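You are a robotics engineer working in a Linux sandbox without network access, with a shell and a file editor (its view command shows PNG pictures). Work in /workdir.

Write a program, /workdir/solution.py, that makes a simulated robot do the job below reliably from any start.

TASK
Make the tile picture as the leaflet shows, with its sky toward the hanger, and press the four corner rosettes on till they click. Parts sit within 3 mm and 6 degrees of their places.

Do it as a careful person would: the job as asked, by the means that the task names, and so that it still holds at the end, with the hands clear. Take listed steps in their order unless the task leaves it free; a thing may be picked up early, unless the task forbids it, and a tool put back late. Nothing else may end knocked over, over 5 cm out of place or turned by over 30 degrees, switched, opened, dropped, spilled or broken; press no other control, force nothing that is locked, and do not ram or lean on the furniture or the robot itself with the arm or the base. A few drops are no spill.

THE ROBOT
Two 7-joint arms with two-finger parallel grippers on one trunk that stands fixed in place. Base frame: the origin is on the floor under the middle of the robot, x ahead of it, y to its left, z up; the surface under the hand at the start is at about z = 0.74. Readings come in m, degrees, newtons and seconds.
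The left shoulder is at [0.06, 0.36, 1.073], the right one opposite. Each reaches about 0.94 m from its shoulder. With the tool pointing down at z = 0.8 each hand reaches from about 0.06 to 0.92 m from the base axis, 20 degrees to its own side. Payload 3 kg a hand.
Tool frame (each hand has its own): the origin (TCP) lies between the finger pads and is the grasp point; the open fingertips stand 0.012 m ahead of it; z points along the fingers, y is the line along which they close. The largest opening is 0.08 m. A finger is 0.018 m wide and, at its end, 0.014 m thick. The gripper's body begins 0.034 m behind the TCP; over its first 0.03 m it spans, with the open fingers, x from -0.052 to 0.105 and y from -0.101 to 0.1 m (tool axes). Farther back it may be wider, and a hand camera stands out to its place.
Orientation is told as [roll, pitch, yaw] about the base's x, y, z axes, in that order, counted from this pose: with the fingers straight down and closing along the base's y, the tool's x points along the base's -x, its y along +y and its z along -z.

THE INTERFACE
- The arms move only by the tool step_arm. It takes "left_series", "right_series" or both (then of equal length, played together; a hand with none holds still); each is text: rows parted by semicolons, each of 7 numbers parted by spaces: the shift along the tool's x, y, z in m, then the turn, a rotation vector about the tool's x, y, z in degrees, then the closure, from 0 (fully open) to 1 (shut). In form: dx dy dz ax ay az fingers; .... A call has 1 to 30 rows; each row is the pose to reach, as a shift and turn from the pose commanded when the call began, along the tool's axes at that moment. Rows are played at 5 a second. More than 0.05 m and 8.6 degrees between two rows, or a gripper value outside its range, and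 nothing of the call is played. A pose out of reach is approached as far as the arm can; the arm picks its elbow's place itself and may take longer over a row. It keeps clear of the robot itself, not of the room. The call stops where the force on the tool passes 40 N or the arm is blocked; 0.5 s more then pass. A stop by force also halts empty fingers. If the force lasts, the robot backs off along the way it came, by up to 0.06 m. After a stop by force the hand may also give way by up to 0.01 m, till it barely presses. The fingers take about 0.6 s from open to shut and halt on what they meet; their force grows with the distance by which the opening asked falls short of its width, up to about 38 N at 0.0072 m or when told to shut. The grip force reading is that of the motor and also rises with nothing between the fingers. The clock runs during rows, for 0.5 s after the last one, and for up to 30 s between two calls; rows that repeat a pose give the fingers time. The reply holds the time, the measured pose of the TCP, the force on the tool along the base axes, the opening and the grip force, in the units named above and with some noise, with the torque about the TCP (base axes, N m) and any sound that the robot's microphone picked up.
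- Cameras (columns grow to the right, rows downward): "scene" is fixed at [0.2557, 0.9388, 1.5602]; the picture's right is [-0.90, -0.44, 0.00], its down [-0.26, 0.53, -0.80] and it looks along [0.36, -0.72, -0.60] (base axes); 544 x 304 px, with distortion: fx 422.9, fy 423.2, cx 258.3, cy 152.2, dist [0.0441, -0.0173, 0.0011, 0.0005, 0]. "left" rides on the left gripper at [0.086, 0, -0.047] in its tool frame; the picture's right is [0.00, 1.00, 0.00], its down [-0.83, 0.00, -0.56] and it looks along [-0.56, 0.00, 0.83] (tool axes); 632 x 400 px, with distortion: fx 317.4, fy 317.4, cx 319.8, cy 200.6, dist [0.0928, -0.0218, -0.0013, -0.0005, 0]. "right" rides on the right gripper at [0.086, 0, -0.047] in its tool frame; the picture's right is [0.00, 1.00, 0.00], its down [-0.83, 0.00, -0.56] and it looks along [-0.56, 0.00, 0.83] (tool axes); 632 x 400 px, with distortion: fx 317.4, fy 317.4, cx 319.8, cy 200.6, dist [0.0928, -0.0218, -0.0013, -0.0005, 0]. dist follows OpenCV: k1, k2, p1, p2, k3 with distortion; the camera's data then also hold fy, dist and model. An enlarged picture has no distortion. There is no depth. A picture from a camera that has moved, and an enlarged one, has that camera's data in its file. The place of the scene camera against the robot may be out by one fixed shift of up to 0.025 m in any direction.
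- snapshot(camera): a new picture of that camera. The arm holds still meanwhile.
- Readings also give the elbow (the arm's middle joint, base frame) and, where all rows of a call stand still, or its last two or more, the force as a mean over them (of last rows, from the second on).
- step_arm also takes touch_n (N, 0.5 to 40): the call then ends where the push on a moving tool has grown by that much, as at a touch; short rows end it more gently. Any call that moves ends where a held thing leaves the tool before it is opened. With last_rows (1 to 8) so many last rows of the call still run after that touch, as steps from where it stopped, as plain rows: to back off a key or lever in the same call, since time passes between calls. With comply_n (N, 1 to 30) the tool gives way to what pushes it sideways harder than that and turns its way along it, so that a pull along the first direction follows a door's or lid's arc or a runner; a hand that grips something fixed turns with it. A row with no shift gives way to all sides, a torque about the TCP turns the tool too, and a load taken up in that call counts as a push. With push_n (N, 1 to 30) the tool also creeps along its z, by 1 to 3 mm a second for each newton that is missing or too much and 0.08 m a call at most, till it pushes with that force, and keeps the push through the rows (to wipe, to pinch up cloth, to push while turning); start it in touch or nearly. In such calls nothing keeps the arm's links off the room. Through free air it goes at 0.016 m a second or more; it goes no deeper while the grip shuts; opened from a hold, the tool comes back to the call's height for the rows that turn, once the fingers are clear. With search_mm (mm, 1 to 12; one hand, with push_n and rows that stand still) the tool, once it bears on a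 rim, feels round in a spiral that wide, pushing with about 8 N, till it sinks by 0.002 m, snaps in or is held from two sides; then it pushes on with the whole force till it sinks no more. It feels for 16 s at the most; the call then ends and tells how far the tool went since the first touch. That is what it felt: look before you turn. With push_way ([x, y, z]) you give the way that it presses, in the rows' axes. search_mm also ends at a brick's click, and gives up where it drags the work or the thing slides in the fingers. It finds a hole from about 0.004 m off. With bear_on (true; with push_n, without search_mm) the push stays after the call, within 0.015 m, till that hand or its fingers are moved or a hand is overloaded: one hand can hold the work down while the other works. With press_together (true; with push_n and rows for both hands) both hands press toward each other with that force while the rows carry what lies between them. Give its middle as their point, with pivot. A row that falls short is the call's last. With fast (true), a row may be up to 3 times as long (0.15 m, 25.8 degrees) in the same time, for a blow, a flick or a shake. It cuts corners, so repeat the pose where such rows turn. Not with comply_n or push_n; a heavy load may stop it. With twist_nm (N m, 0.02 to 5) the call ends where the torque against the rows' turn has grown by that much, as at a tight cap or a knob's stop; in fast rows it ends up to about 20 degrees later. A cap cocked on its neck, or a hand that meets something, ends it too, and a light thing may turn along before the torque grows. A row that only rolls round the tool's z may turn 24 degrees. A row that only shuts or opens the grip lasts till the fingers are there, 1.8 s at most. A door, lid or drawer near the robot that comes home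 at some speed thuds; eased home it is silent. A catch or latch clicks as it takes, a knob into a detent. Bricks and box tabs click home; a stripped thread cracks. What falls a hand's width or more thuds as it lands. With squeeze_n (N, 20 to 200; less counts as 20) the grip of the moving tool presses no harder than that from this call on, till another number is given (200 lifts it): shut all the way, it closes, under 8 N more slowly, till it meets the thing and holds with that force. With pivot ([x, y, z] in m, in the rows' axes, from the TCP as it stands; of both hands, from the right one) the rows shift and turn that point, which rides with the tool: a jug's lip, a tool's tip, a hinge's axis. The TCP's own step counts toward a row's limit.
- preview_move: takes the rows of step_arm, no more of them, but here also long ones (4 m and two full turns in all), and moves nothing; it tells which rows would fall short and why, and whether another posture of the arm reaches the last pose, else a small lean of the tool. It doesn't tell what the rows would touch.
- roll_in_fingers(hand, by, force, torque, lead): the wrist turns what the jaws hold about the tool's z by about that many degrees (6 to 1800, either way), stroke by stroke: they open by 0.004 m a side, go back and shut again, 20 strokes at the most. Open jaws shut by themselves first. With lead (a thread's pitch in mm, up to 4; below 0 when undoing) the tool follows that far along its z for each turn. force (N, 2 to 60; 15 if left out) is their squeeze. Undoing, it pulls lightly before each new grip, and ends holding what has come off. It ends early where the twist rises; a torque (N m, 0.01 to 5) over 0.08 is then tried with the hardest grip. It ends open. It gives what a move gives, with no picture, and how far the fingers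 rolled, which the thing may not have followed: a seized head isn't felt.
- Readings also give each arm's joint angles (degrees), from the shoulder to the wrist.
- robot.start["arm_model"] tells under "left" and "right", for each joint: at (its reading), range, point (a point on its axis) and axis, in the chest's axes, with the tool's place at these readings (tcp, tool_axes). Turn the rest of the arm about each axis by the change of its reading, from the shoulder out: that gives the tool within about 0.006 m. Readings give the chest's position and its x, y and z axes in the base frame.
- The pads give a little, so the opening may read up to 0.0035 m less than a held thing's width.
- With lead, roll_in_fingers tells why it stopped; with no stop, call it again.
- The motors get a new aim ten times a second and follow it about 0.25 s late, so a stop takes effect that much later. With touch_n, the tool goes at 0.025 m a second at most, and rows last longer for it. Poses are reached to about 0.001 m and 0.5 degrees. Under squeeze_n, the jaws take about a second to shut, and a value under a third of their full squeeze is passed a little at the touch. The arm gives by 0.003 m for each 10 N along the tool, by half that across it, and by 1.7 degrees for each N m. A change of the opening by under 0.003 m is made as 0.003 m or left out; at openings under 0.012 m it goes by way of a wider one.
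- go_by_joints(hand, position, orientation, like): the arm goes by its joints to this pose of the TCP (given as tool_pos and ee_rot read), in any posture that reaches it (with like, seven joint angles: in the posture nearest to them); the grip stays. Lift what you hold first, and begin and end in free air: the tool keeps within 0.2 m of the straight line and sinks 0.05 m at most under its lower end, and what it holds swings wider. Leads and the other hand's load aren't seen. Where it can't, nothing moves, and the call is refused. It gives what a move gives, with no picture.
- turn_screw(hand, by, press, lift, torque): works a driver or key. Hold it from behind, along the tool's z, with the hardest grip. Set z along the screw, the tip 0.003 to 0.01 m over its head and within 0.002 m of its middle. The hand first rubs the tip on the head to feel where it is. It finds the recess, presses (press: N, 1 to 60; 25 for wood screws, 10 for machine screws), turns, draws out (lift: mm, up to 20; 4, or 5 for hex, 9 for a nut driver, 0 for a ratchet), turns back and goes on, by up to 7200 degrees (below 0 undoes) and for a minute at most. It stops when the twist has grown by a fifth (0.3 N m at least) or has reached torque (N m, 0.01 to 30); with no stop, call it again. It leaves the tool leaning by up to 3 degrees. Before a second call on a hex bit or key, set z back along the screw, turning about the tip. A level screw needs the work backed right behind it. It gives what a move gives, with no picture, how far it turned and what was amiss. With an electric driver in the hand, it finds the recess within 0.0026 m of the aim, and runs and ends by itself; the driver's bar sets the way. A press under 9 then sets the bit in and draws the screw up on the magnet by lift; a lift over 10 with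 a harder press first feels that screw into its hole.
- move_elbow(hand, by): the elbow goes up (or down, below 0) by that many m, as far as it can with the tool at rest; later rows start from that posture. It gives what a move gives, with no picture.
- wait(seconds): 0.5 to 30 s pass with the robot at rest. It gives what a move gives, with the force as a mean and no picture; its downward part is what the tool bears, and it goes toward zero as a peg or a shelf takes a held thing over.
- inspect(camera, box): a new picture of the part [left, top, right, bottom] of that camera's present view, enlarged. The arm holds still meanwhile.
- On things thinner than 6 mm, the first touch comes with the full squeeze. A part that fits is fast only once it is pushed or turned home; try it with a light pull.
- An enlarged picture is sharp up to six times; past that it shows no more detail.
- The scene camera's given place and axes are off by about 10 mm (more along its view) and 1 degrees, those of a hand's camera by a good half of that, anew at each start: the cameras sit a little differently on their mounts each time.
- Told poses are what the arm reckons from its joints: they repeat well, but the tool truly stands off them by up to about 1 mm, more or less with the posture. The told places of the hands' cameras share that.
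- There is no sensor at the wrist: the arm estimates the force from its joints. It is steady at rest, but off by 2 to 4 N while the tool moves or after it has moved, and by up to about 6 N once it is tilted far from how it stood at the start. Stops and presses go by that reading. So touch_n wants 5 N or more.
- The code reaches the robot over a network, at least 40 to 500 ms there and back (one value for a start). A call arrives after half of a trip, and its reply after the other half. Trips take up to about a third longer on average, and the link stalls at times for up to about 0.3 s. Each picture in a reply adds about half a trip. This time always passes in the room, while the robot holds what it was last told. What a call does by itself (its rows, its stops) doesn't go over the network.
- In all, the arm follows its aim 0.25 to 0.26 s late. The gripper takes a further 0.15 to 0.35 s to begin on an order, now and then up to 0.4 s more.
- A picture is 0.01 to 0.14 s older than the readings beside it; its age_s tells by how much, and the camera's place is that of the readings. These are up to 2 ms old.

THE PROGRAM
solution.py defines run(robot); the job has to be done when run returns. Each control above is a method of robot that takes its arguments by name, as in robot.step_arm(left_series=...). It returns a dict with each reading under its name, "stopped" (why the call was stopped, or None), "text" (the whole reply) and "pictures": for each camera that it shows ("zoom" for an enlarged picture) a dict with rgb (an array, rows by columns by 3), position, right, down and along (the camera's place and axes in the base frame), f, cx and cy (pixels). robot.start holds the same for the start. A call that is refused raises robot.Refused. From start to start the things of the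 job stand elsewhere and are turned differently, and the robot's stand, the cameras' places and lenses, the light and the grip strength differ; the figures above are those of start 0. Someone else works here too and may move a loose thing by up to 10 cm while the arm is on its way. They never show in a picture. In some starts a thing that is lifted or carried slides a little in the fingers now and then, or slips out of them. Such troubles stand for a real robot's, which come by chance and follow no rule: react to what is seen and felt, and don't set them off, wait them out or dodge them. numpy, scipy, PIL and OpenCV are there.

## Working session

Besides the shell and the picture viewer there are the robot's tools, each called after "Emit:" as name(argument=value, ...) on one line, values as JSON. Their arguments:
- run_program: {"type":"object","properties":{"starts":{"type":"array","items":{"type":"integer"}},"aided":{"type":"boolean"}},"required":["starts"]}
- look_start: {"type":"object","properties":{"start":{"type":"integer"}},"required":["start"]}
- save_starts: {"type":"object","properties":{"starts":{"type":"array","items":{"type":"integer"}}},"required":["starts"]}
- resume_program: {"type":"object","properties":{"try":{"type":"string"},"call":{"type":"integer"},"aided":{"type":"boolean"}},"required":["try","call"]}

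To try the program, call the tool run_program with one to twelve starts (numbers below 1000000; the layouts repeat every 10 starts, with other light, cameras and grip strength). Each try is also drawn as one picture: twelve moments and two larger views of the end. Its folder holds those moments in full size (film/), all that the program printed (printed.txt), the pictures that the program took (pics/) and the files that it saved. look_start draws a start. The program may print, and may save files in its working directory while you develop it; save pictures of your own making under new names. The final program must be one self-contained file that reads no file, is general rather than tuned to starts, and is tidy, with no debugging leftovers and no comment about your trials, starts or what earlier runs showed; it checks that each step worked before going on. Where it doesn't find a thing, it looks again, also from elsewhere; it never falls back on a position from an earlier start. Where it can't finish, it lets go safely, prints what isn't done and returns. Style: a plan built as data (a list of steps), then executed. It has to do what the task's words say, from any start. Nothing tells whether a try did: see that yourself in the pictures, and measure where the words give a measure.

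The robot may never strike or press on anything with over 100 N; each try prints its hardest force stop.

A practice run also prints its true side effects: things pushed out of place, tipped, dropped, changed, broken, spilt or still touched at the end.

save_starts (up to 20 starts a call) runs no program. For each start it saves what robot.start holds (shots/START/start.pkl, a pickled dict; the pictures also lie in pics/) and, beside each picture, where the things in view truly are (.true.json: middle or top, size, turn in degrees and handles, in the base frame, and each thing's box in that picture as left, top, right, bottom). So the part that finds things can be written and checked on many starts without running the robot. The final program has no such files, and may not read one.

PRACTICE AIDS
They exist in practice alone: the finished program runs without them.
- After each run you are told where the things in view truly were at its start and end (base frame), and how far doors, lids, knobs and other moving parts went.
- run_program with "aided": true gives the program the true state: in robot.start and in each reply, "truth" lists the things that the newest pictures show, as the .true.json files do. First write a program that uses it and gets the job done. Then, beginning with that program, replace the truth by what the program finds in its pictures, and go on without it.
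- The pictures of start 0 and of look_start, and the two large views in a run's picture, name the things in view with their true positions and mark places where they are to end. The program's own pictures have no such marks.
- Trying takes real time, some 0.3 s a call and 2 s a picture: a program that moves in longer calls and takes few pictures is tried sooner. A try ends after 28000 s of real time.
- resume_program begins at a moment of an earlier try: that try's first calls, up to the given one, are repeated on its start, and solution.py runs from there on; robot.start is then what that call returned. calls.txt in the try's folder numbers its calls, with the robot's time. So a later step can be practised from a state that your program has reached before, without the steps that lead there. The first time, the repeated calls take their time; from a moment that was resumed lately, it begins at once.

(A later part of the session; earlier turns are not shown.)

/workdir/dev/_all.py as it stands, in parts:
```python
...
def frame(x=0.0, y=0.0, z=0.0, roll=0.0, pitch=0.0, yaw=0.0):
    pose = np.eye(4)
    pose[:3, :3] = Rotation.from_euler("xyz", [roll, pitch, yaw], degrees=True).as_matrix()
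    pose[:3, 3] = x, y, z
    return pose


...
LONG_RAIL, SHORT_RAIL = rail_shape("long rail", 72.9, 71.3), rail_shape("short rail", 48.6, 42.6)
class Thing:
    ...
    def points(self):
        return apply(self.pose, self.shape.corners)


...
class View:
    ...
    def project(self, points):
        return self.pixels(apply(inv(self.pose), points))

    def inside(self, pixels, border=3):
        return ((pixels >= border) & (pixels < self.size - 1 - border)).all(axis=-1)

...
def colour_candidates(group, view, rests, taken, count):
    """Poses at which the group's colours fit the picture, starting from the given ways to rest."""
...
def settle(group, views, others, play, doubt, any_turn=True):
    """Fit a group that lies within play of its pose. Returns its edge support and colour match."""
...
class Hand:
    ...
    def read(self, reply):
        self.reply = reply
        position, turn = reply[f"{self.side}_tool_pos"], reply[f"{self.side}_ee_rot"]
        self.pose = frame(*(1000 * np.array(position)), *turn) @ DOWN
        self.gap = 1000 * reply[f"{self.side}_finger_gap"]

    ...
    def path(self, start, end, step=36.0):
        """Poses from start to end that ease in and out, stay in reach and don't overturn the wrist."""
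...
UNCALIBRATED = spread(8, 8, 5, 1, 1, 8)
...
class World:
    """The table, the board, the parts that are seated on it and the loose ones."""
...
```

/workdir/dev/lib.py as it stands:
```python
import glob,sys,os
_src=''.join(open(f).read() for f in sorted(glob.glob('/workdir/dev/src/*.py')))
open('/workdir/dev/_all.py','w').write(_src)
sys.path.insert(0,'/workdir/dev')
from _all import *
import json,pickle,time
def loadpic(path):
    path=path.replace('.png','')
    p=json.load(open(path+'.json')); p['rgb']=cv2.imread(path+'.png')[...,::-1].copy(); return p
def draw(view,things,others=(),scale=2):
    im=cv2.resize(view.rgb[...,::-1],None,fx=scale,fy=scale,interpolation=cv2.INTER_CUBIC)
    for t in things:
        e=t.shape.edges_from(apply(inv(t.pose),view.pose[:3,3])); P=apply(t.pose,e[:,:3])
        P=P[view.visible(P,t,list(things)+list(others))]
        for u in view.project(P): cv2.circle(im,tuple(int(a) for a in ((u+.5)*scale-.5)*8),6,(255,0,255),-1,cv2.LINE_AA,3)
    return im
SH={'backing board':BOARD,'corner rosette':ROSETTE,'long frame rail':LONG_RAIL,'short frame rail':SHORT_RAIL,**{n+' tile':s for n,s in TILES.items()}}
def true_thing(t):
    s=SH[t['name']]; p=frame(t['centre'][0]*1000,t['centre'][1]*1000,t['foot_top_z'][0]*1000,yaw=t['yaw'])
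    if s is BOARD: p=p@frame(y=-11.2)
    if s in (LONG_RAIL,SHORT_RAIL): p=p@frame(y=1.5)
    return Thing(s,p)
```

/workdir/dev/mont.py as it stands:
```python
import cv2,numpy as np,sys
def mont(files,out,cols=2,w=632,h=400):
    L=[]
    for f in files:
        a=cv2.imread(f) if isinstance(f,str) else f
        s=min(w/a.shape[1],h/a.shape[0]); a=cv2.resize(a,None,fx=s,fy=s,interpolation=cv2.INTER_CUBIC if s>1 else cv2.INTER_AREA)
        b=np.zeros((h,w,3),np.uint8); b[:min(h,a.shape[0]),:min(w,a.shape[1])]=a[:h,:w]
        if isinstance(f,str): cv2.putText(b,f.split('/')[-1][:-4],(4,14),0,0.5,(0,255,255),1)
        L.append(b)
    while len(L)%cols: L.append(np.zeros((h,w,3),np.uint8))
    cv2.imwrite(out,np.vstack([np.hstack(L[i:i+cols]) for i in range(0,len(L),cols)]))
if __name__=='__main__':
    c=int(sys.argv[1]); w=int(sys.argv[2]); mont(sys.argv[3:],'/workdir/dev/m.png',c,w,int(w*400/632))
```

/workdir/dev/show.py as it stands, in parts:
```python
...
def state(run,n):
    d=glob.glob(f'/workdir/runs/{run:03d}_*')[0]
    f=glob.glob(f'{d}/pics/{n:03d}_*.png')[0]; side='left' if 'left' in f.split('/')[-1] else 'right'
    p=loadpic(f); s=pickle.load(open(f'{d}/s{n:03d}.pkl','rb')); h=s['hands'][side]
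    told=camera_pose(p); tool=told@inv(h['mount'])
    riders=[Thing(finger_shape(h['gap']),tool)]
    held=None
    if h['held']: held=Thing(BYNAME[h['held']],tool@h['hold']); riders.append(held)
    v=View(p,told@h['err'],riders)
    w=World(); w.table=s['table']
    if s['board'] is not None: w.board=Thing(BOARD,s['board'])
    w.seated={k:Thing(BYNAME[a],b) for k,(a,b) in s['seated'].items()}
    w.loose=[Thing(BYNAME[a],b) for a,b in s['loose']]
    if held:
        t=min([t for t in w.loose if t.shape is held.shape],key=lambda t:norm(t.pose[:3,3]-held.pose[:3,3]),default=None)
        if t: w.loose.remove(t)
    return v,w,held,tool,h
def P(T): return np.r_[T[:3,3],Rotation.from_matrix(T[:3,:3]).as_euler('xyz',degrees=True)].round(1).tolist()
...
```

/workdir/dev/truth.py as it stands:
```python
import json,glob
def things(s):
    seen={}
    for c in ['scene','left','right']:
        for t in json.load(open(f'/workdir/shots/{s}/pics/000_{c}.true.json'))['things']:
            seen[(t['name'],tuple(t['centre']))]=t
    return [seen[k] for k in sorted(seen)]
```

View /workdir/dev/m.png

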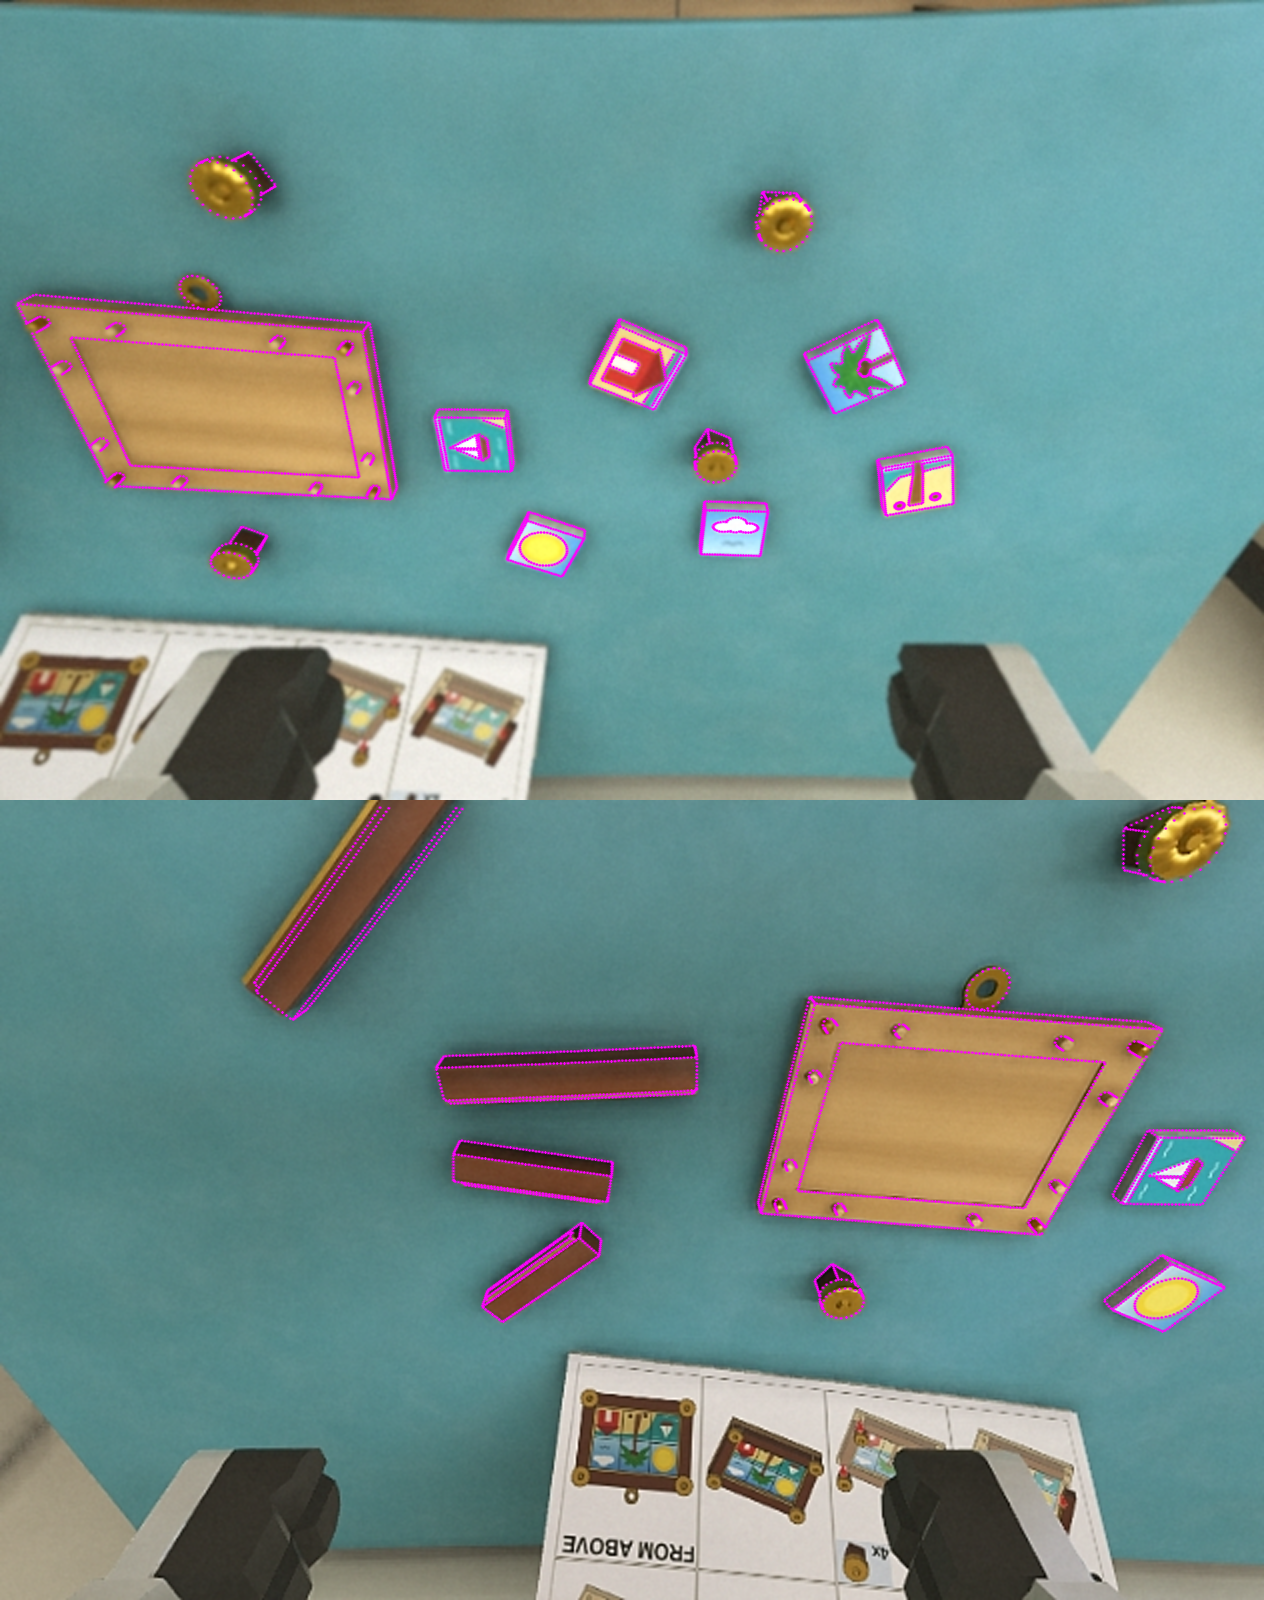

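```bash
cd /workdir/runs/008_start0; ls pics | grep png | tr '\n' ' '; echo; head -5 calls.txt | cut -c1-200; cd ../../dev; python3 -c "
from truth import things
for t in things(0): print(t['name'],t['centre'],t['yaw'])"
```

```text
000_left.png 000_right.png 000_scene.png 004_right.png 006_right.png 010_left.png 013_left.png 017_left.png 020_left.png 022_left.png 025_left.png 031_right.png 033_right.png 036_right.png 038_right.png 042_right.png 055_right.png 061_left.png 070_left.png 081_right.png 092_right.png 104_right.png 109_left.png 118_left.png 129_left.png 132_left.png 142_left.png 153_left.png 155_left.png 164_left.png 173_right.png 181_right.png 184_right.png 186_right.png 189_left.png 191_left.png 195_right.png 203_right.png 206_right.png 209_left.png 211_left.png 215_right.png 217_right.png 219_right.png 222_left.png 224_left.png 228_right.png 230_right.png 232_right.png 235_left.png 237_left.png 241_right.png 243_right.png 245_right.png 249_left.png 251_left.png 254_right.png 256_right.png 258_right.png 262_left.png 264_left.png 267_right.png 278_right.png 280_right.png 288_right.png 299_right.png 301_right.png 304_right.png 306_right.png 310_left.png 312_left.png 316_right.png 319_right.png 321_right.png 325_left.png 327_left.png 331_right.png 334_right.png 336_right.png 340_left.png 342_left.png 346_right.png 355_right.png 362_right.png 364_right.png 367_left.png 369_left.png 372_right.png 381_right.png 383_right.png 386_left.png 388_left.png 391_right.png 400_right.png 402_right.png 405_left.png 407_left.png 411_right.png 421_right.png 423_right.png 426_left.png 428_left.png 432_right.png 435_right.png 
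1 3.3 s step_arm
2 5.4 s step_arm
3 5.6 s snapshot
4 8.7 s step_arm
5 8.9 s snapshot
backing board [0.718, -0.069, 0.751] 85.0
boat tile [0.76, 0.082, 0.745] 179.0
cloud tile [0.848, 0.269, 0.745] 88.0
corner rosette [0.582, -0.012, 0.756] -156.0
corner rosette [0.599, 0.275, 0.756] 87.0
corner rosette [0.766, 0.249, 0.756] -117.0
corner rosette [0.857, -0.106, 0.756] -123.0
hut tile [0.699, 0.196, 0.745] -26.0
long frame rail [0.602, -0.39, 0.749] -47.0
long frame rail [0.695, -0.288, 0.749] 93.0
palm tile [0.702, 0.337, 0.745] -150.0
short frame rail [0.762, -0.315, 0.749] 81.0
short frame rail [0.846, -0.319, 0.749] -49.0
sun tile [0.865, 0.121, 0.745] -25.0
trunk tile [0.799, 0.398, 0.745] 105.0
```

```bash
cd /workdir/dev; python3 - <<'E'
s=open('show.py').read()
s=s.replace("""f=glob.glob(f'{d}/pics/{n:03d}_*.png')[0];""","""k=sorted(int(os.path.basename(x)[1:-4]) for x in glob.glob(f'{d}/s[0-9]*.pkl')).index(n)
    f=sorted([x for x in glob.glob(f'{d}/pics/*.png') if int(os.path.basename(x).split('_')[0])>0],key=lambda x:int(os.path.basename(x).split('_')[0]))[k];""")
open('show.py','w').write(s)
E
export OMP_NUM_THREADS=1 OPENBLAS_NUM_THREADS=1; python3 show.py 8 73 96 153 165
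```

```text
(no output)
```

View /workdir/dev/m.png

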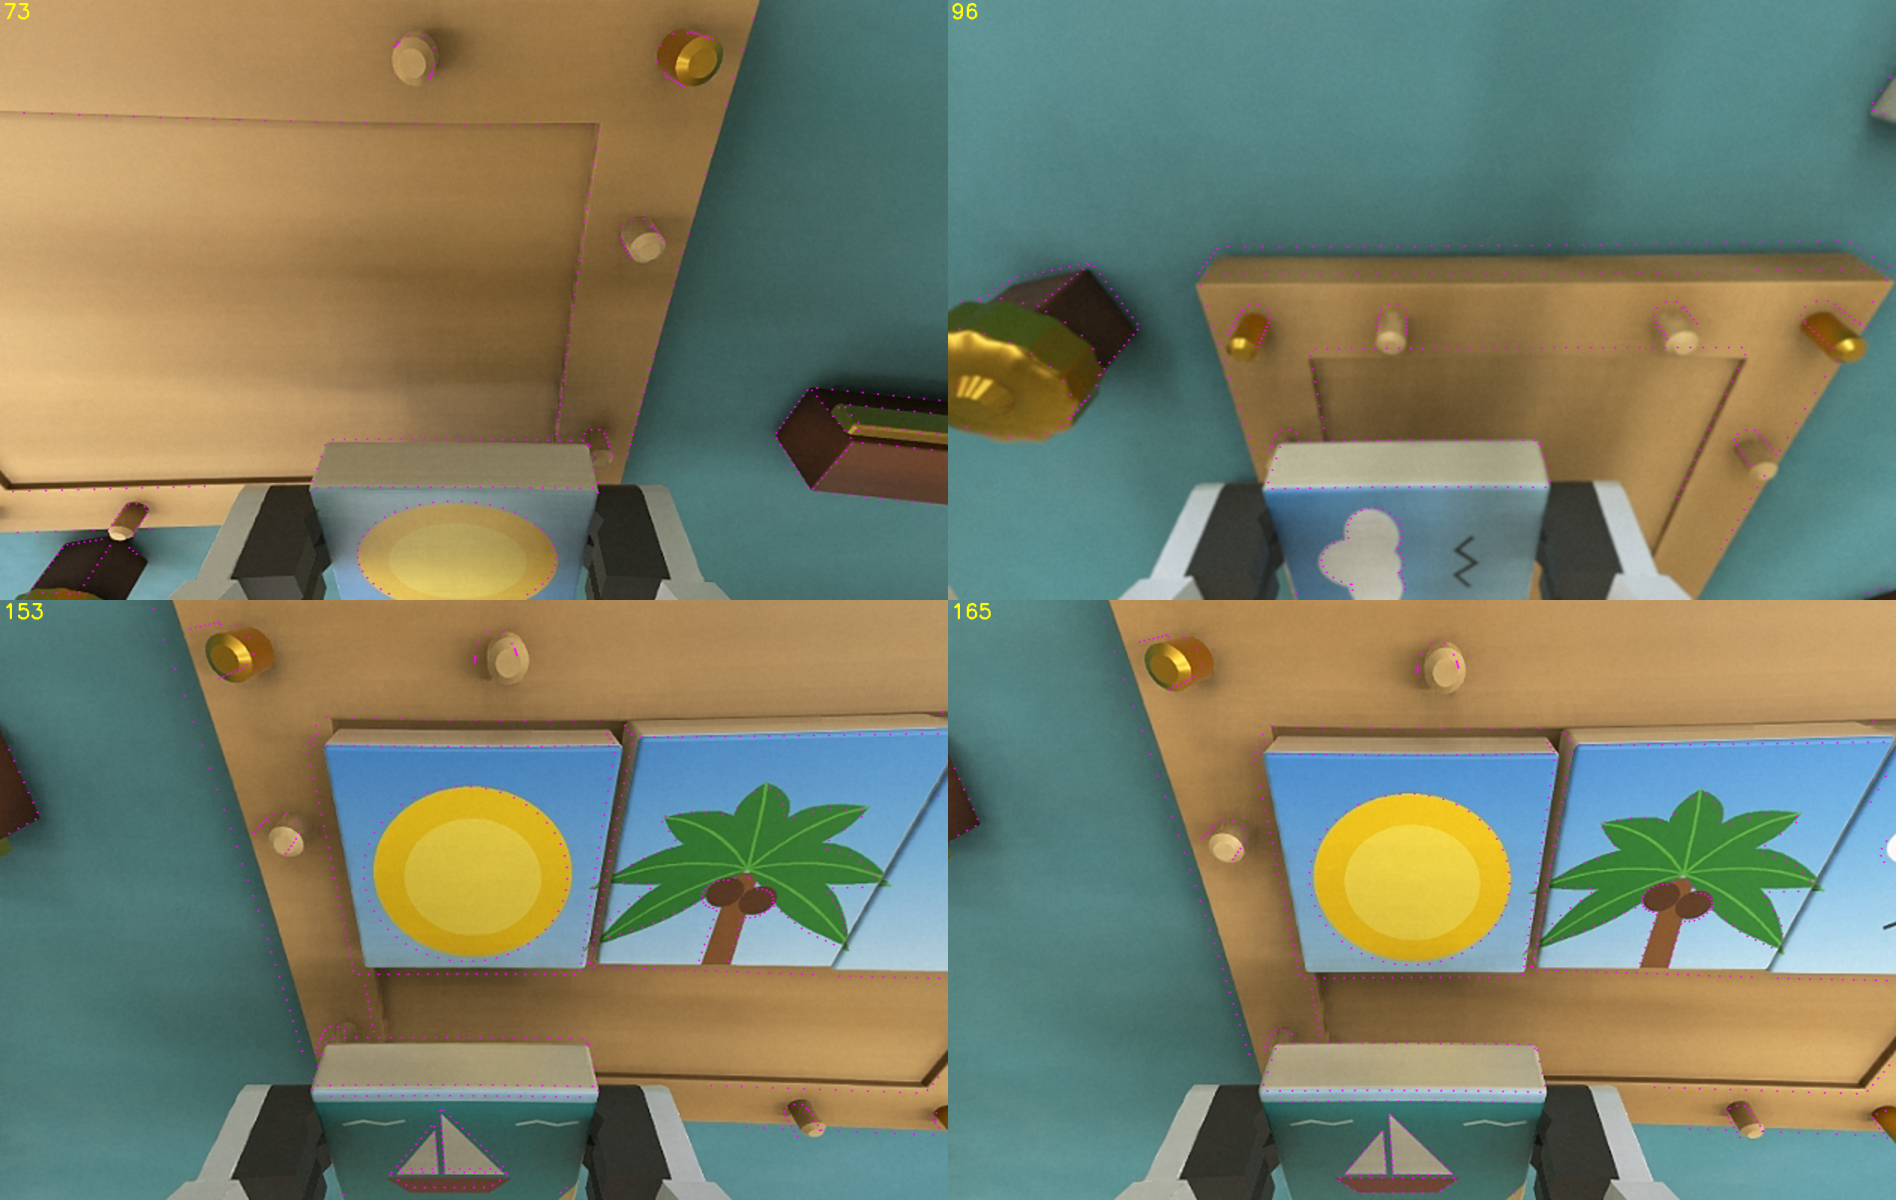

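```bash
cd /workdir/dev; cat > t1.py <<'E'
from show import *
ims=[]
for n in (55,73,96,117,137,153):
    v,w,held,tool,h=state(8,n)
    im=draw(v,[held],scale=5)
    ims.append(im[270*5:400*5,190*5:440*5])
mont(ims,'m.png',2,950,494)
E
python3 t1.py
```

```text
(no output)
```

View /workdir/dev/m.png

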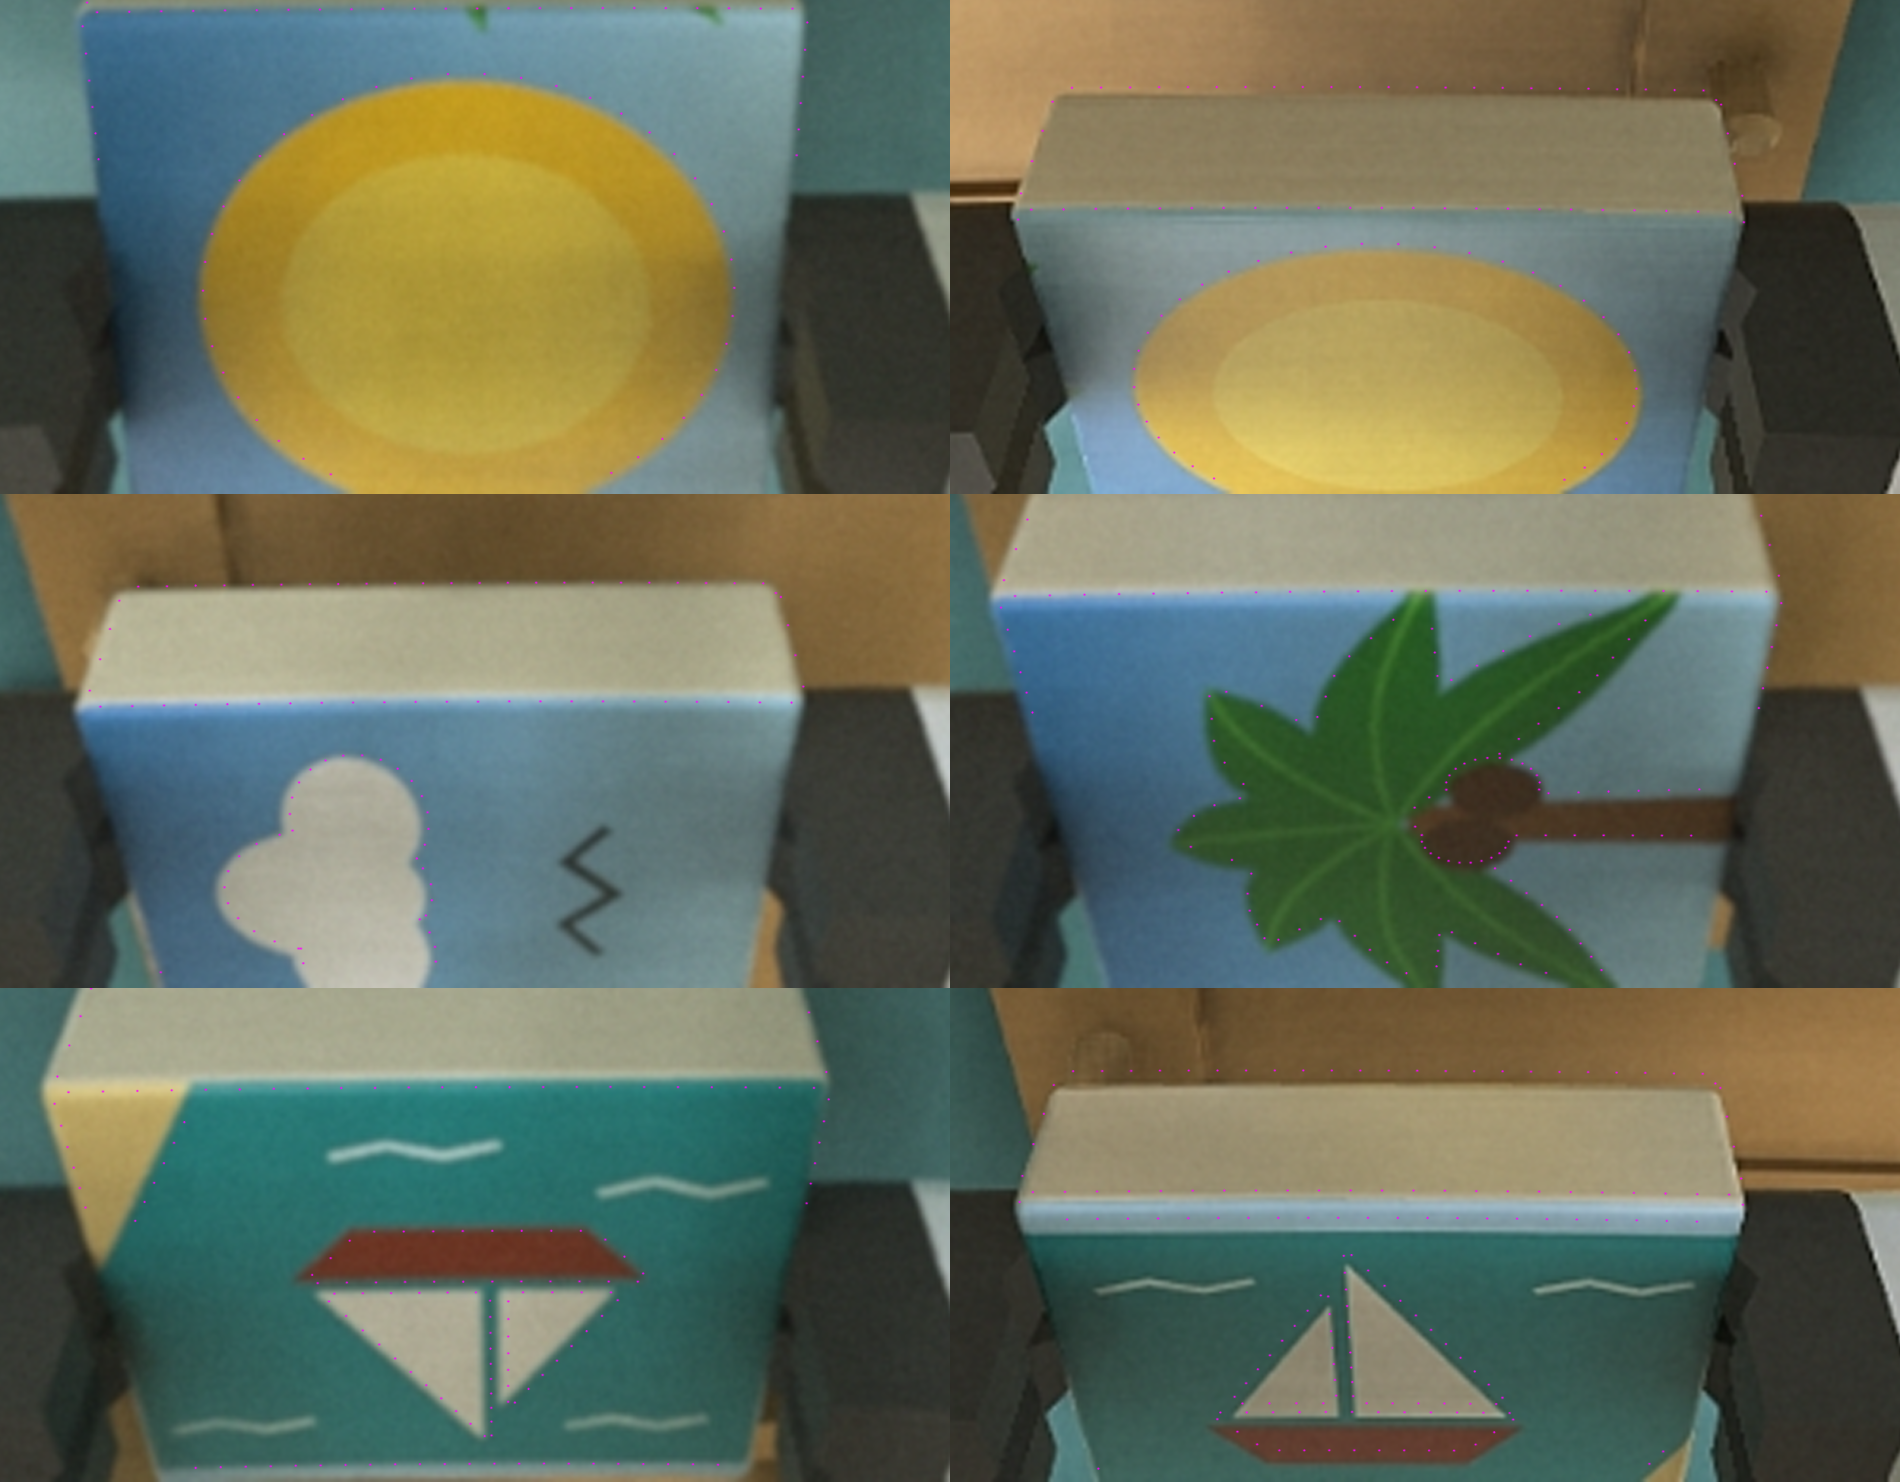

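```bash
cd /workdir/dev; export OMP_NUM_THREADS=1 OPENBLAS_NUM_THREADS=1; python3 show.py 8 3r 5r 8r 10r
```

```text
(no output)
```

View /workdir/dev/m.png

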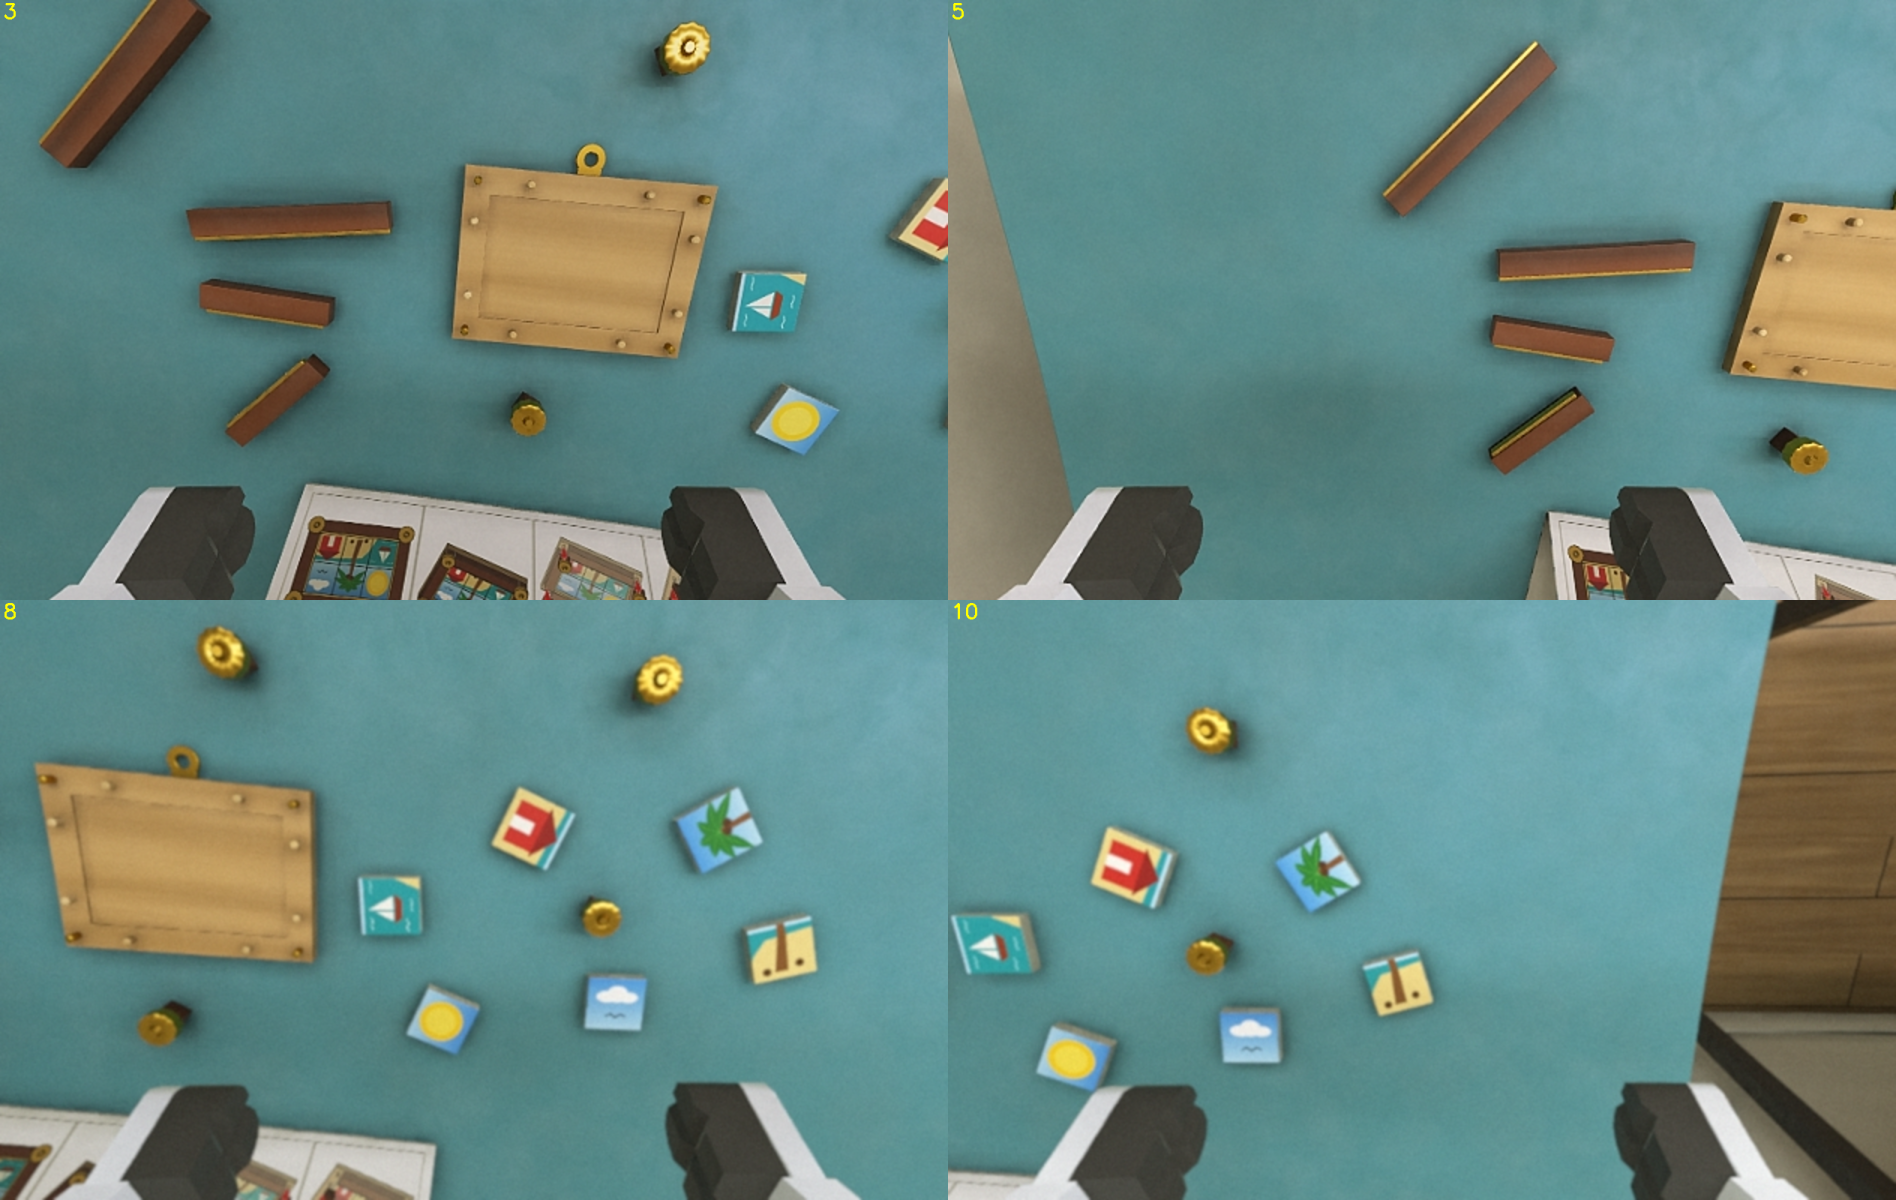

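```bash
cd /workdir/dev; cat > t1.py <<'E'
from show import *
vs=[state(8,n)[0] for n in (3,5,8,10)]
w=World()
for shape in (LONG_RAIL,SHORT_RAIL):
  for i,v in enumerate(vs[:2]):
    t=Thing(shape,np.eye(4))
    for sc,p in colour_candidates([t],v,[frame(z=740)],[],5):
        t.pose=p; r=settle([t],[v],[],5,UNCALIBRATED)
        print(shape.name,i,round(sc,2),P(p),np.round(r,2),P(t.pose),v.inside(v.project(t.points())).mean())
E
export OMP_NUM_THREADS=1 OPENBLAS_NUM_THREADS=1; python3 t1.py; cat t_det.py
```

```text
long rail 0 0.77 [690.9, -291.3, 740.0, 0.0, -0.0, 92.5] [0.9  0.77] [691.0, -291.3, 744.0, -0.7, -0.3, 92.9] 1.0
long rail 0 0.7 [600.2, -394.2, 740.0, 0.0, 0.0, -46.9] [0.93 0.69] [600.2, -392.3, 742.9, -0.2, -0.1, -46.9] 0.625
long rail 0 0.69 [840.3, -314.7, 740.0, 0.0, -0.0, -48.6] [0.53 0.67] [838.6, -315.0, 742.6, 0.3, -0.0, -49.2] 1.0
long rail 0 0.64 [756.1, -330.8, 740.0, 0.0, -0.0, 80.5] [0.54 0.62] [755.1, -333.8, 743.4, -0.2, 0.1, 80.7] 1.0
long rail 0 0.57 [693.4, -342.1, 740.0, 0.0, 0.0, 94.1] [0.53 0.57] [693.3, -338.4, 744.1, -0.7, -0.1, 92.9] 1.0
long rail 1 0.7 [692.0, -291.1, 740.0, -0.0, 0.0, 92.7] [0.92 0.69] [692.5, -290.8, 742.3, -0.0, -0.3, 92.7] 1.0
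long rail 1 0.67 [603.5, -391.6, 740.0, 0.0, -0.0, -47.0] [0.97 0.63] [601.4, -392.0, 744.7, -0.8, 0.0, -47.1] 1.0
long rail 1 0.63 [757.0, -332.3, 740.0, -0.0, -0.0, 80.8] [0.54 0.61] [756.7, -333.4, 742.9, -0.2, 0.0, 80.8] 1.0
long rail 1 0.57 [862.9, -340.4, 740.0, -0.0, -0.0, 132.4] [0.61 0.6 ] [861.1, -340.6, 743.0, 0.6, -0.4, -49.8] 1.0
long rail 1 0.57 [841.5, -316.1, 740.0, -0.0, -0.0, 129.7] [0.54 0.6 ] [839.2, -314.1, 742.0, 0.7, 0.0, -49.1] 1.0
short rail 0 0.85 [847.0, -322.8, 740.0, 0.0, 0.0, -49.4] [0.94 0.82] [844.6, -321.9, 742.4, 0.4, 0.1, -49.2] 1.0
short rail 0 0.77 [757.2, -318.0, 740.0, 0.0, 0.0, 80.6] [0.93 0.75] [757.6, -318.1, 743.8, -0.2, 0.1, 80.7] 1.0
short rail 0 0.71 [693.0, -318.3, 740.0, 0.0, 0.0, 94.8] [0.81 0.7 ] [691.9, -314.0, 746.4, -1.0, 0.0, 92.9] 1.0
short rail 0 0.7 [689.3, -265.6, 740.0, 0.0, 0.0, 90.7] [0.86 0.7 ] [689.5, -266.6, 747.3, -1.1, -0.0, 92.8] 1.0
short rail 0 0.69 [617.2, -412.2, 740.0, 0.0, 0.0, -48.0] [0.77 0.68] [616.8, -409.9, 743.1, -0.2, -0.0, -46.9] 1.0
short rail 1 0.78 [848.6, -320.5, 740.0, -0.0, 0.0, -49.3] [0.88 0.75] [845.4, -322.1, 743.3, 0.5, -0.5, -49.9] 1.0
short rail 1 0.76 [758.9, -317.9, 740.0, 0.0, -0.0, 80.9] [0.93 0.75] [758.7, -318.7, 744.0, -0.2, 0.1, 80.8] 1.0
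short rail 1 0.68 [620.3, -409.7, 740.0, 0.0, 0.0, -47.1] [0.93 0.65] [617.9, -409.8, 744.3, -0.8, -0.0, -47.1] 1.0
short rail 1 0.65 [693.3, -316.0, 740.0, 0.0, -0.0, 94.0] [0.87 0.64] [693.8, -315.0, 741.3, 0.1, -0.1, 92.7] 1.0
short rail 1 0.64 [690.6, -265.5, 740.0, -0.0, -0.0, 91.8] [0.84 0.62] [691.5, -266.1, 741.7, -0.0, -0.1, 92.7] 1.0
from lib import *
from truth import things
from collections import defaultdict
good=defaultdict(list); bad=defaultdict(list)
for s in range(int(sys.argv[1]),30,2):
    st=pickle.load(open(f'../shots/{s}/start.pkl','rb')); t0=time.time()
    T=[true_thing(t) for t in things(s) if t['name'] in SH]
    for h in ('left','right'):
        p=st['pictures'][h]; v=View(p,camera_pose(p)); known=[]
        for shape,n in [(BOARD,1)]+[(x,1) for x in TILES.values()]+[(LONG_RAIL,2),(SHORT_RAIL,2),(ROSETTE,4)]:
            got=[]
            for sc,pose in colour_candidates([Thing(shape,np.eye(4))],v,[frame(z=740)],[k for k in known],n+1):
                if sc<0.5: continue
                q=Thing(shape,pose); e,c=settle([q],[v],[],4,spread(5,5,5,1,1,8),any_turn=shape is not ROSETTE)
                m=[t for t in T if t.shape is shape and distance(t.pose,q.pose)<18]
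                dy=wrap(heading(m[0].pose)-heading(q.pose),shape.symmetry) if m else None
                u=v.project(q.points())
                if not v.inside(u,3).all(): continue
                if m: good[shape.name].append((sc,e,c,abs(dy))); got.append(q)
                else: bad[shape.name].append((sc,e,c,s,*v.project(q.pose[:3,3]).round()))
                if m and abs(dy)>6 and shape is not ROSETTE: print('yaw',s,h,shape.name,round(dy),round(e,2),round(c,2),v.project(q.pose[:3,3]).round())
            for t in T:
                u=v.project(t.points())
                if t.shape is shape and v.inside(u,10).all() and u[:,1].max()<300 and not any(distance(t.pose,q.pose)<18 for q in got): print('missed',s,h,shape.name,u.mean(0).round())
            known+=got
print(time.time()-t0)
for k in good:
    a=np.array(good[k]); b=np.array(bad[k] or [[0]*6]); print(k,len(a),'good',np.percentile(a[:,:3],[0,10,50],axis=0).T.round(2).tolist(),'bad',len(b),b[np.argsort(-b[:,1]-b[:,2])[:2]].round(2).tolist())
```

```bash
cd /workdir/runs/008_start0; grep '^   #' log.txt | tail -22 | cut -c1-330 | sed 's/, /,/g'; grep '^   #' log.txt | grep -v snapshot | grep "\['" | cut -c1-400 | head -12
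```

```text
   #376 snapshot {'camera': 'right'}
   #377 837.1 r 11  [684.1,-419.7,1054.6] [-0.2,17.8,0.1] F [0.7,0.1,-1.7] gap 22.2 
   #378 snapshot {'camera': 'right'}
   #379 840.4 r 11  [438.8,-490.7,1027.8] [0.1,-0.5,0.2] F [-1.1,0.8,-1.7] gap 22.2 
   #380 844.4 l 16  [716.2,151.2,1054.6] [-0.2,17.9,0.0] F [0.4,0.9,-1.1] gap 56.9 
   #381 snapshot {'camera': 'left'}
   #382 847.7 l 11  [685.2,421.6,1054.5] [-0.2,17.9,0.1] F [-0.2,0.7,0.2] gap 56.9 
   #383 snapshot {'camera': 'left'}
   #384 854.3 l 11  [439.4,489.7,1030.1] [-0.2,0.2,0.0] F [0.3,0.0,-0.2] gap 56.9 
   #385 859.4 r 20  [616.2,-130.1,867.9] [0.3,1.6,137.1] F [-1.0,1.3,-1.4] gap 22.2 
   #386 862.5 r 12  [684.4,8.4,803.0] [-0.1,2.1,-170.6] F [0.5,0.4,-0.5] gap 22.2 
   #387 snapshot {'camera': 'right'}
   #388 864.8 r 4  [684.2,7.5,802.2] [0.3,5.7,-170.3] F [0.8,0.6,-1.9] gap 22.2 
   #389 snapshot {'camera': 'right'}
   #390 867.0 r 3  [683.8,9.8,791.3] [0.0,6.1,-170.3] F [0.2,-0.3,2.4] gap 22.2 
   #391 868.4 r 3  [684.0,9.3,789.1] [-0.1,6.1,-170.5] F [-0.6,0.0,2.3] gap 22.2 
   #392 869.8 r 3  [683.4,8.7,788.7] [0.2,6.4,-170.0] F [-0.1,0.4,1.7] gap 22.2 
   #393 871.1 r 3  [683.9,8.7,788.4] [0.1,6.3,-170.0] F [-1.0,-0.9,1.7] gap 22.2 
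   #394 873.2 r 6 {'touch_n': 9} [684.9,8.8,786.3] [0.0,6.4,-170.1] F [-2.3,-0.1,8.9] gap 22.2 
   #395 874.5 r 3  [684.2,8.5,802.7] [0.1,6.8,-170.6] F [-0.8,-1.0,-1.6] gap 22.2 
   #396 879.5 r 20  [703.1,-87.9,959.0] [-0.1,13.8,74.2] F [-0.5,0.6,-2.4] gap 22.2 
   #397 881.0 r 12  [707.3,-109.5,991.4] [0.2,14.9,49.3] F [-0.4,0.2,-2.8] gap 22.2 ['right hand out of reach,approached as far as the arm can: row 4 (row 4: joint 1 at its end (1 is at the shoulder); short by 0.005 m and 3.0 degrees)']
   #397 881.0 r 12  [707.3, -109.5, 991.4] [0.2, 14.9, 49.3] F [-0.4, 0.2, -2.8] gap 22.2 ['right hand out of reach, approached as far as the arm can: row 4 (row 4: joint 1 at its end (1 is at the shoulder); short by 0.005 m and 3.0 degrees)']
```

```bash
cd /workdir/dev; python3 - <<'E'
import pickle,numpy as np
s=pickle.load(open('../shots/0/start.pkl','rb'))
for k in ('left','right'):
    m=s['arm_model'][k]
    for a,b in m.items(): print(k,a,np.round(b,3).tolist())
print([k for k in s])
E
```

```text
left at [13.25, -1.52, 4.81, 122.19, 0.11, 59.26, 17.98]
left range [[-164.0, 164.0], [-99.0, 99.0], [-164.0, 164.0], [6.0, 174.0], [-164.0, 164.0], [-33.0, 179.0], [-209.0, 119.0]]
left point [[0.06, 0.36, 0.0], [0.06, 0.36, 0.0], [0.052, 0.362, 0.316], [0.13, 0.336, 0.318], [0.484, 0.221, 0.193], [0.484, 0.221, 0.193], [0.568, 0.194, 0.086]]
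left axis [[0.0, 0.0, -1.0], [0.229, 0.973, 0.0], [0.026, -0.006, -1.0], [0.31, 0.951, 0.002], [-0.818, 0.265, 0.51], [0.309, 0.951, 0.001], [-0.001, -0.0, 1.0]]Traceback (most recent call last):
  File "<stdin>", line 5, in <module>
    return _wrapfunc(a, 'round', decimals=decimals, out=out)
    return _wrapit(obj, method, *args, **kwds)
    result = getattr(arr, method)(*args, **kwds)
numpy._core._exceptions._UFuncOutputCastingError: Cannot cast ufunc 'multiply' output from dtype('float64') to dtype('bool') with casting rule 'same_kind'
```

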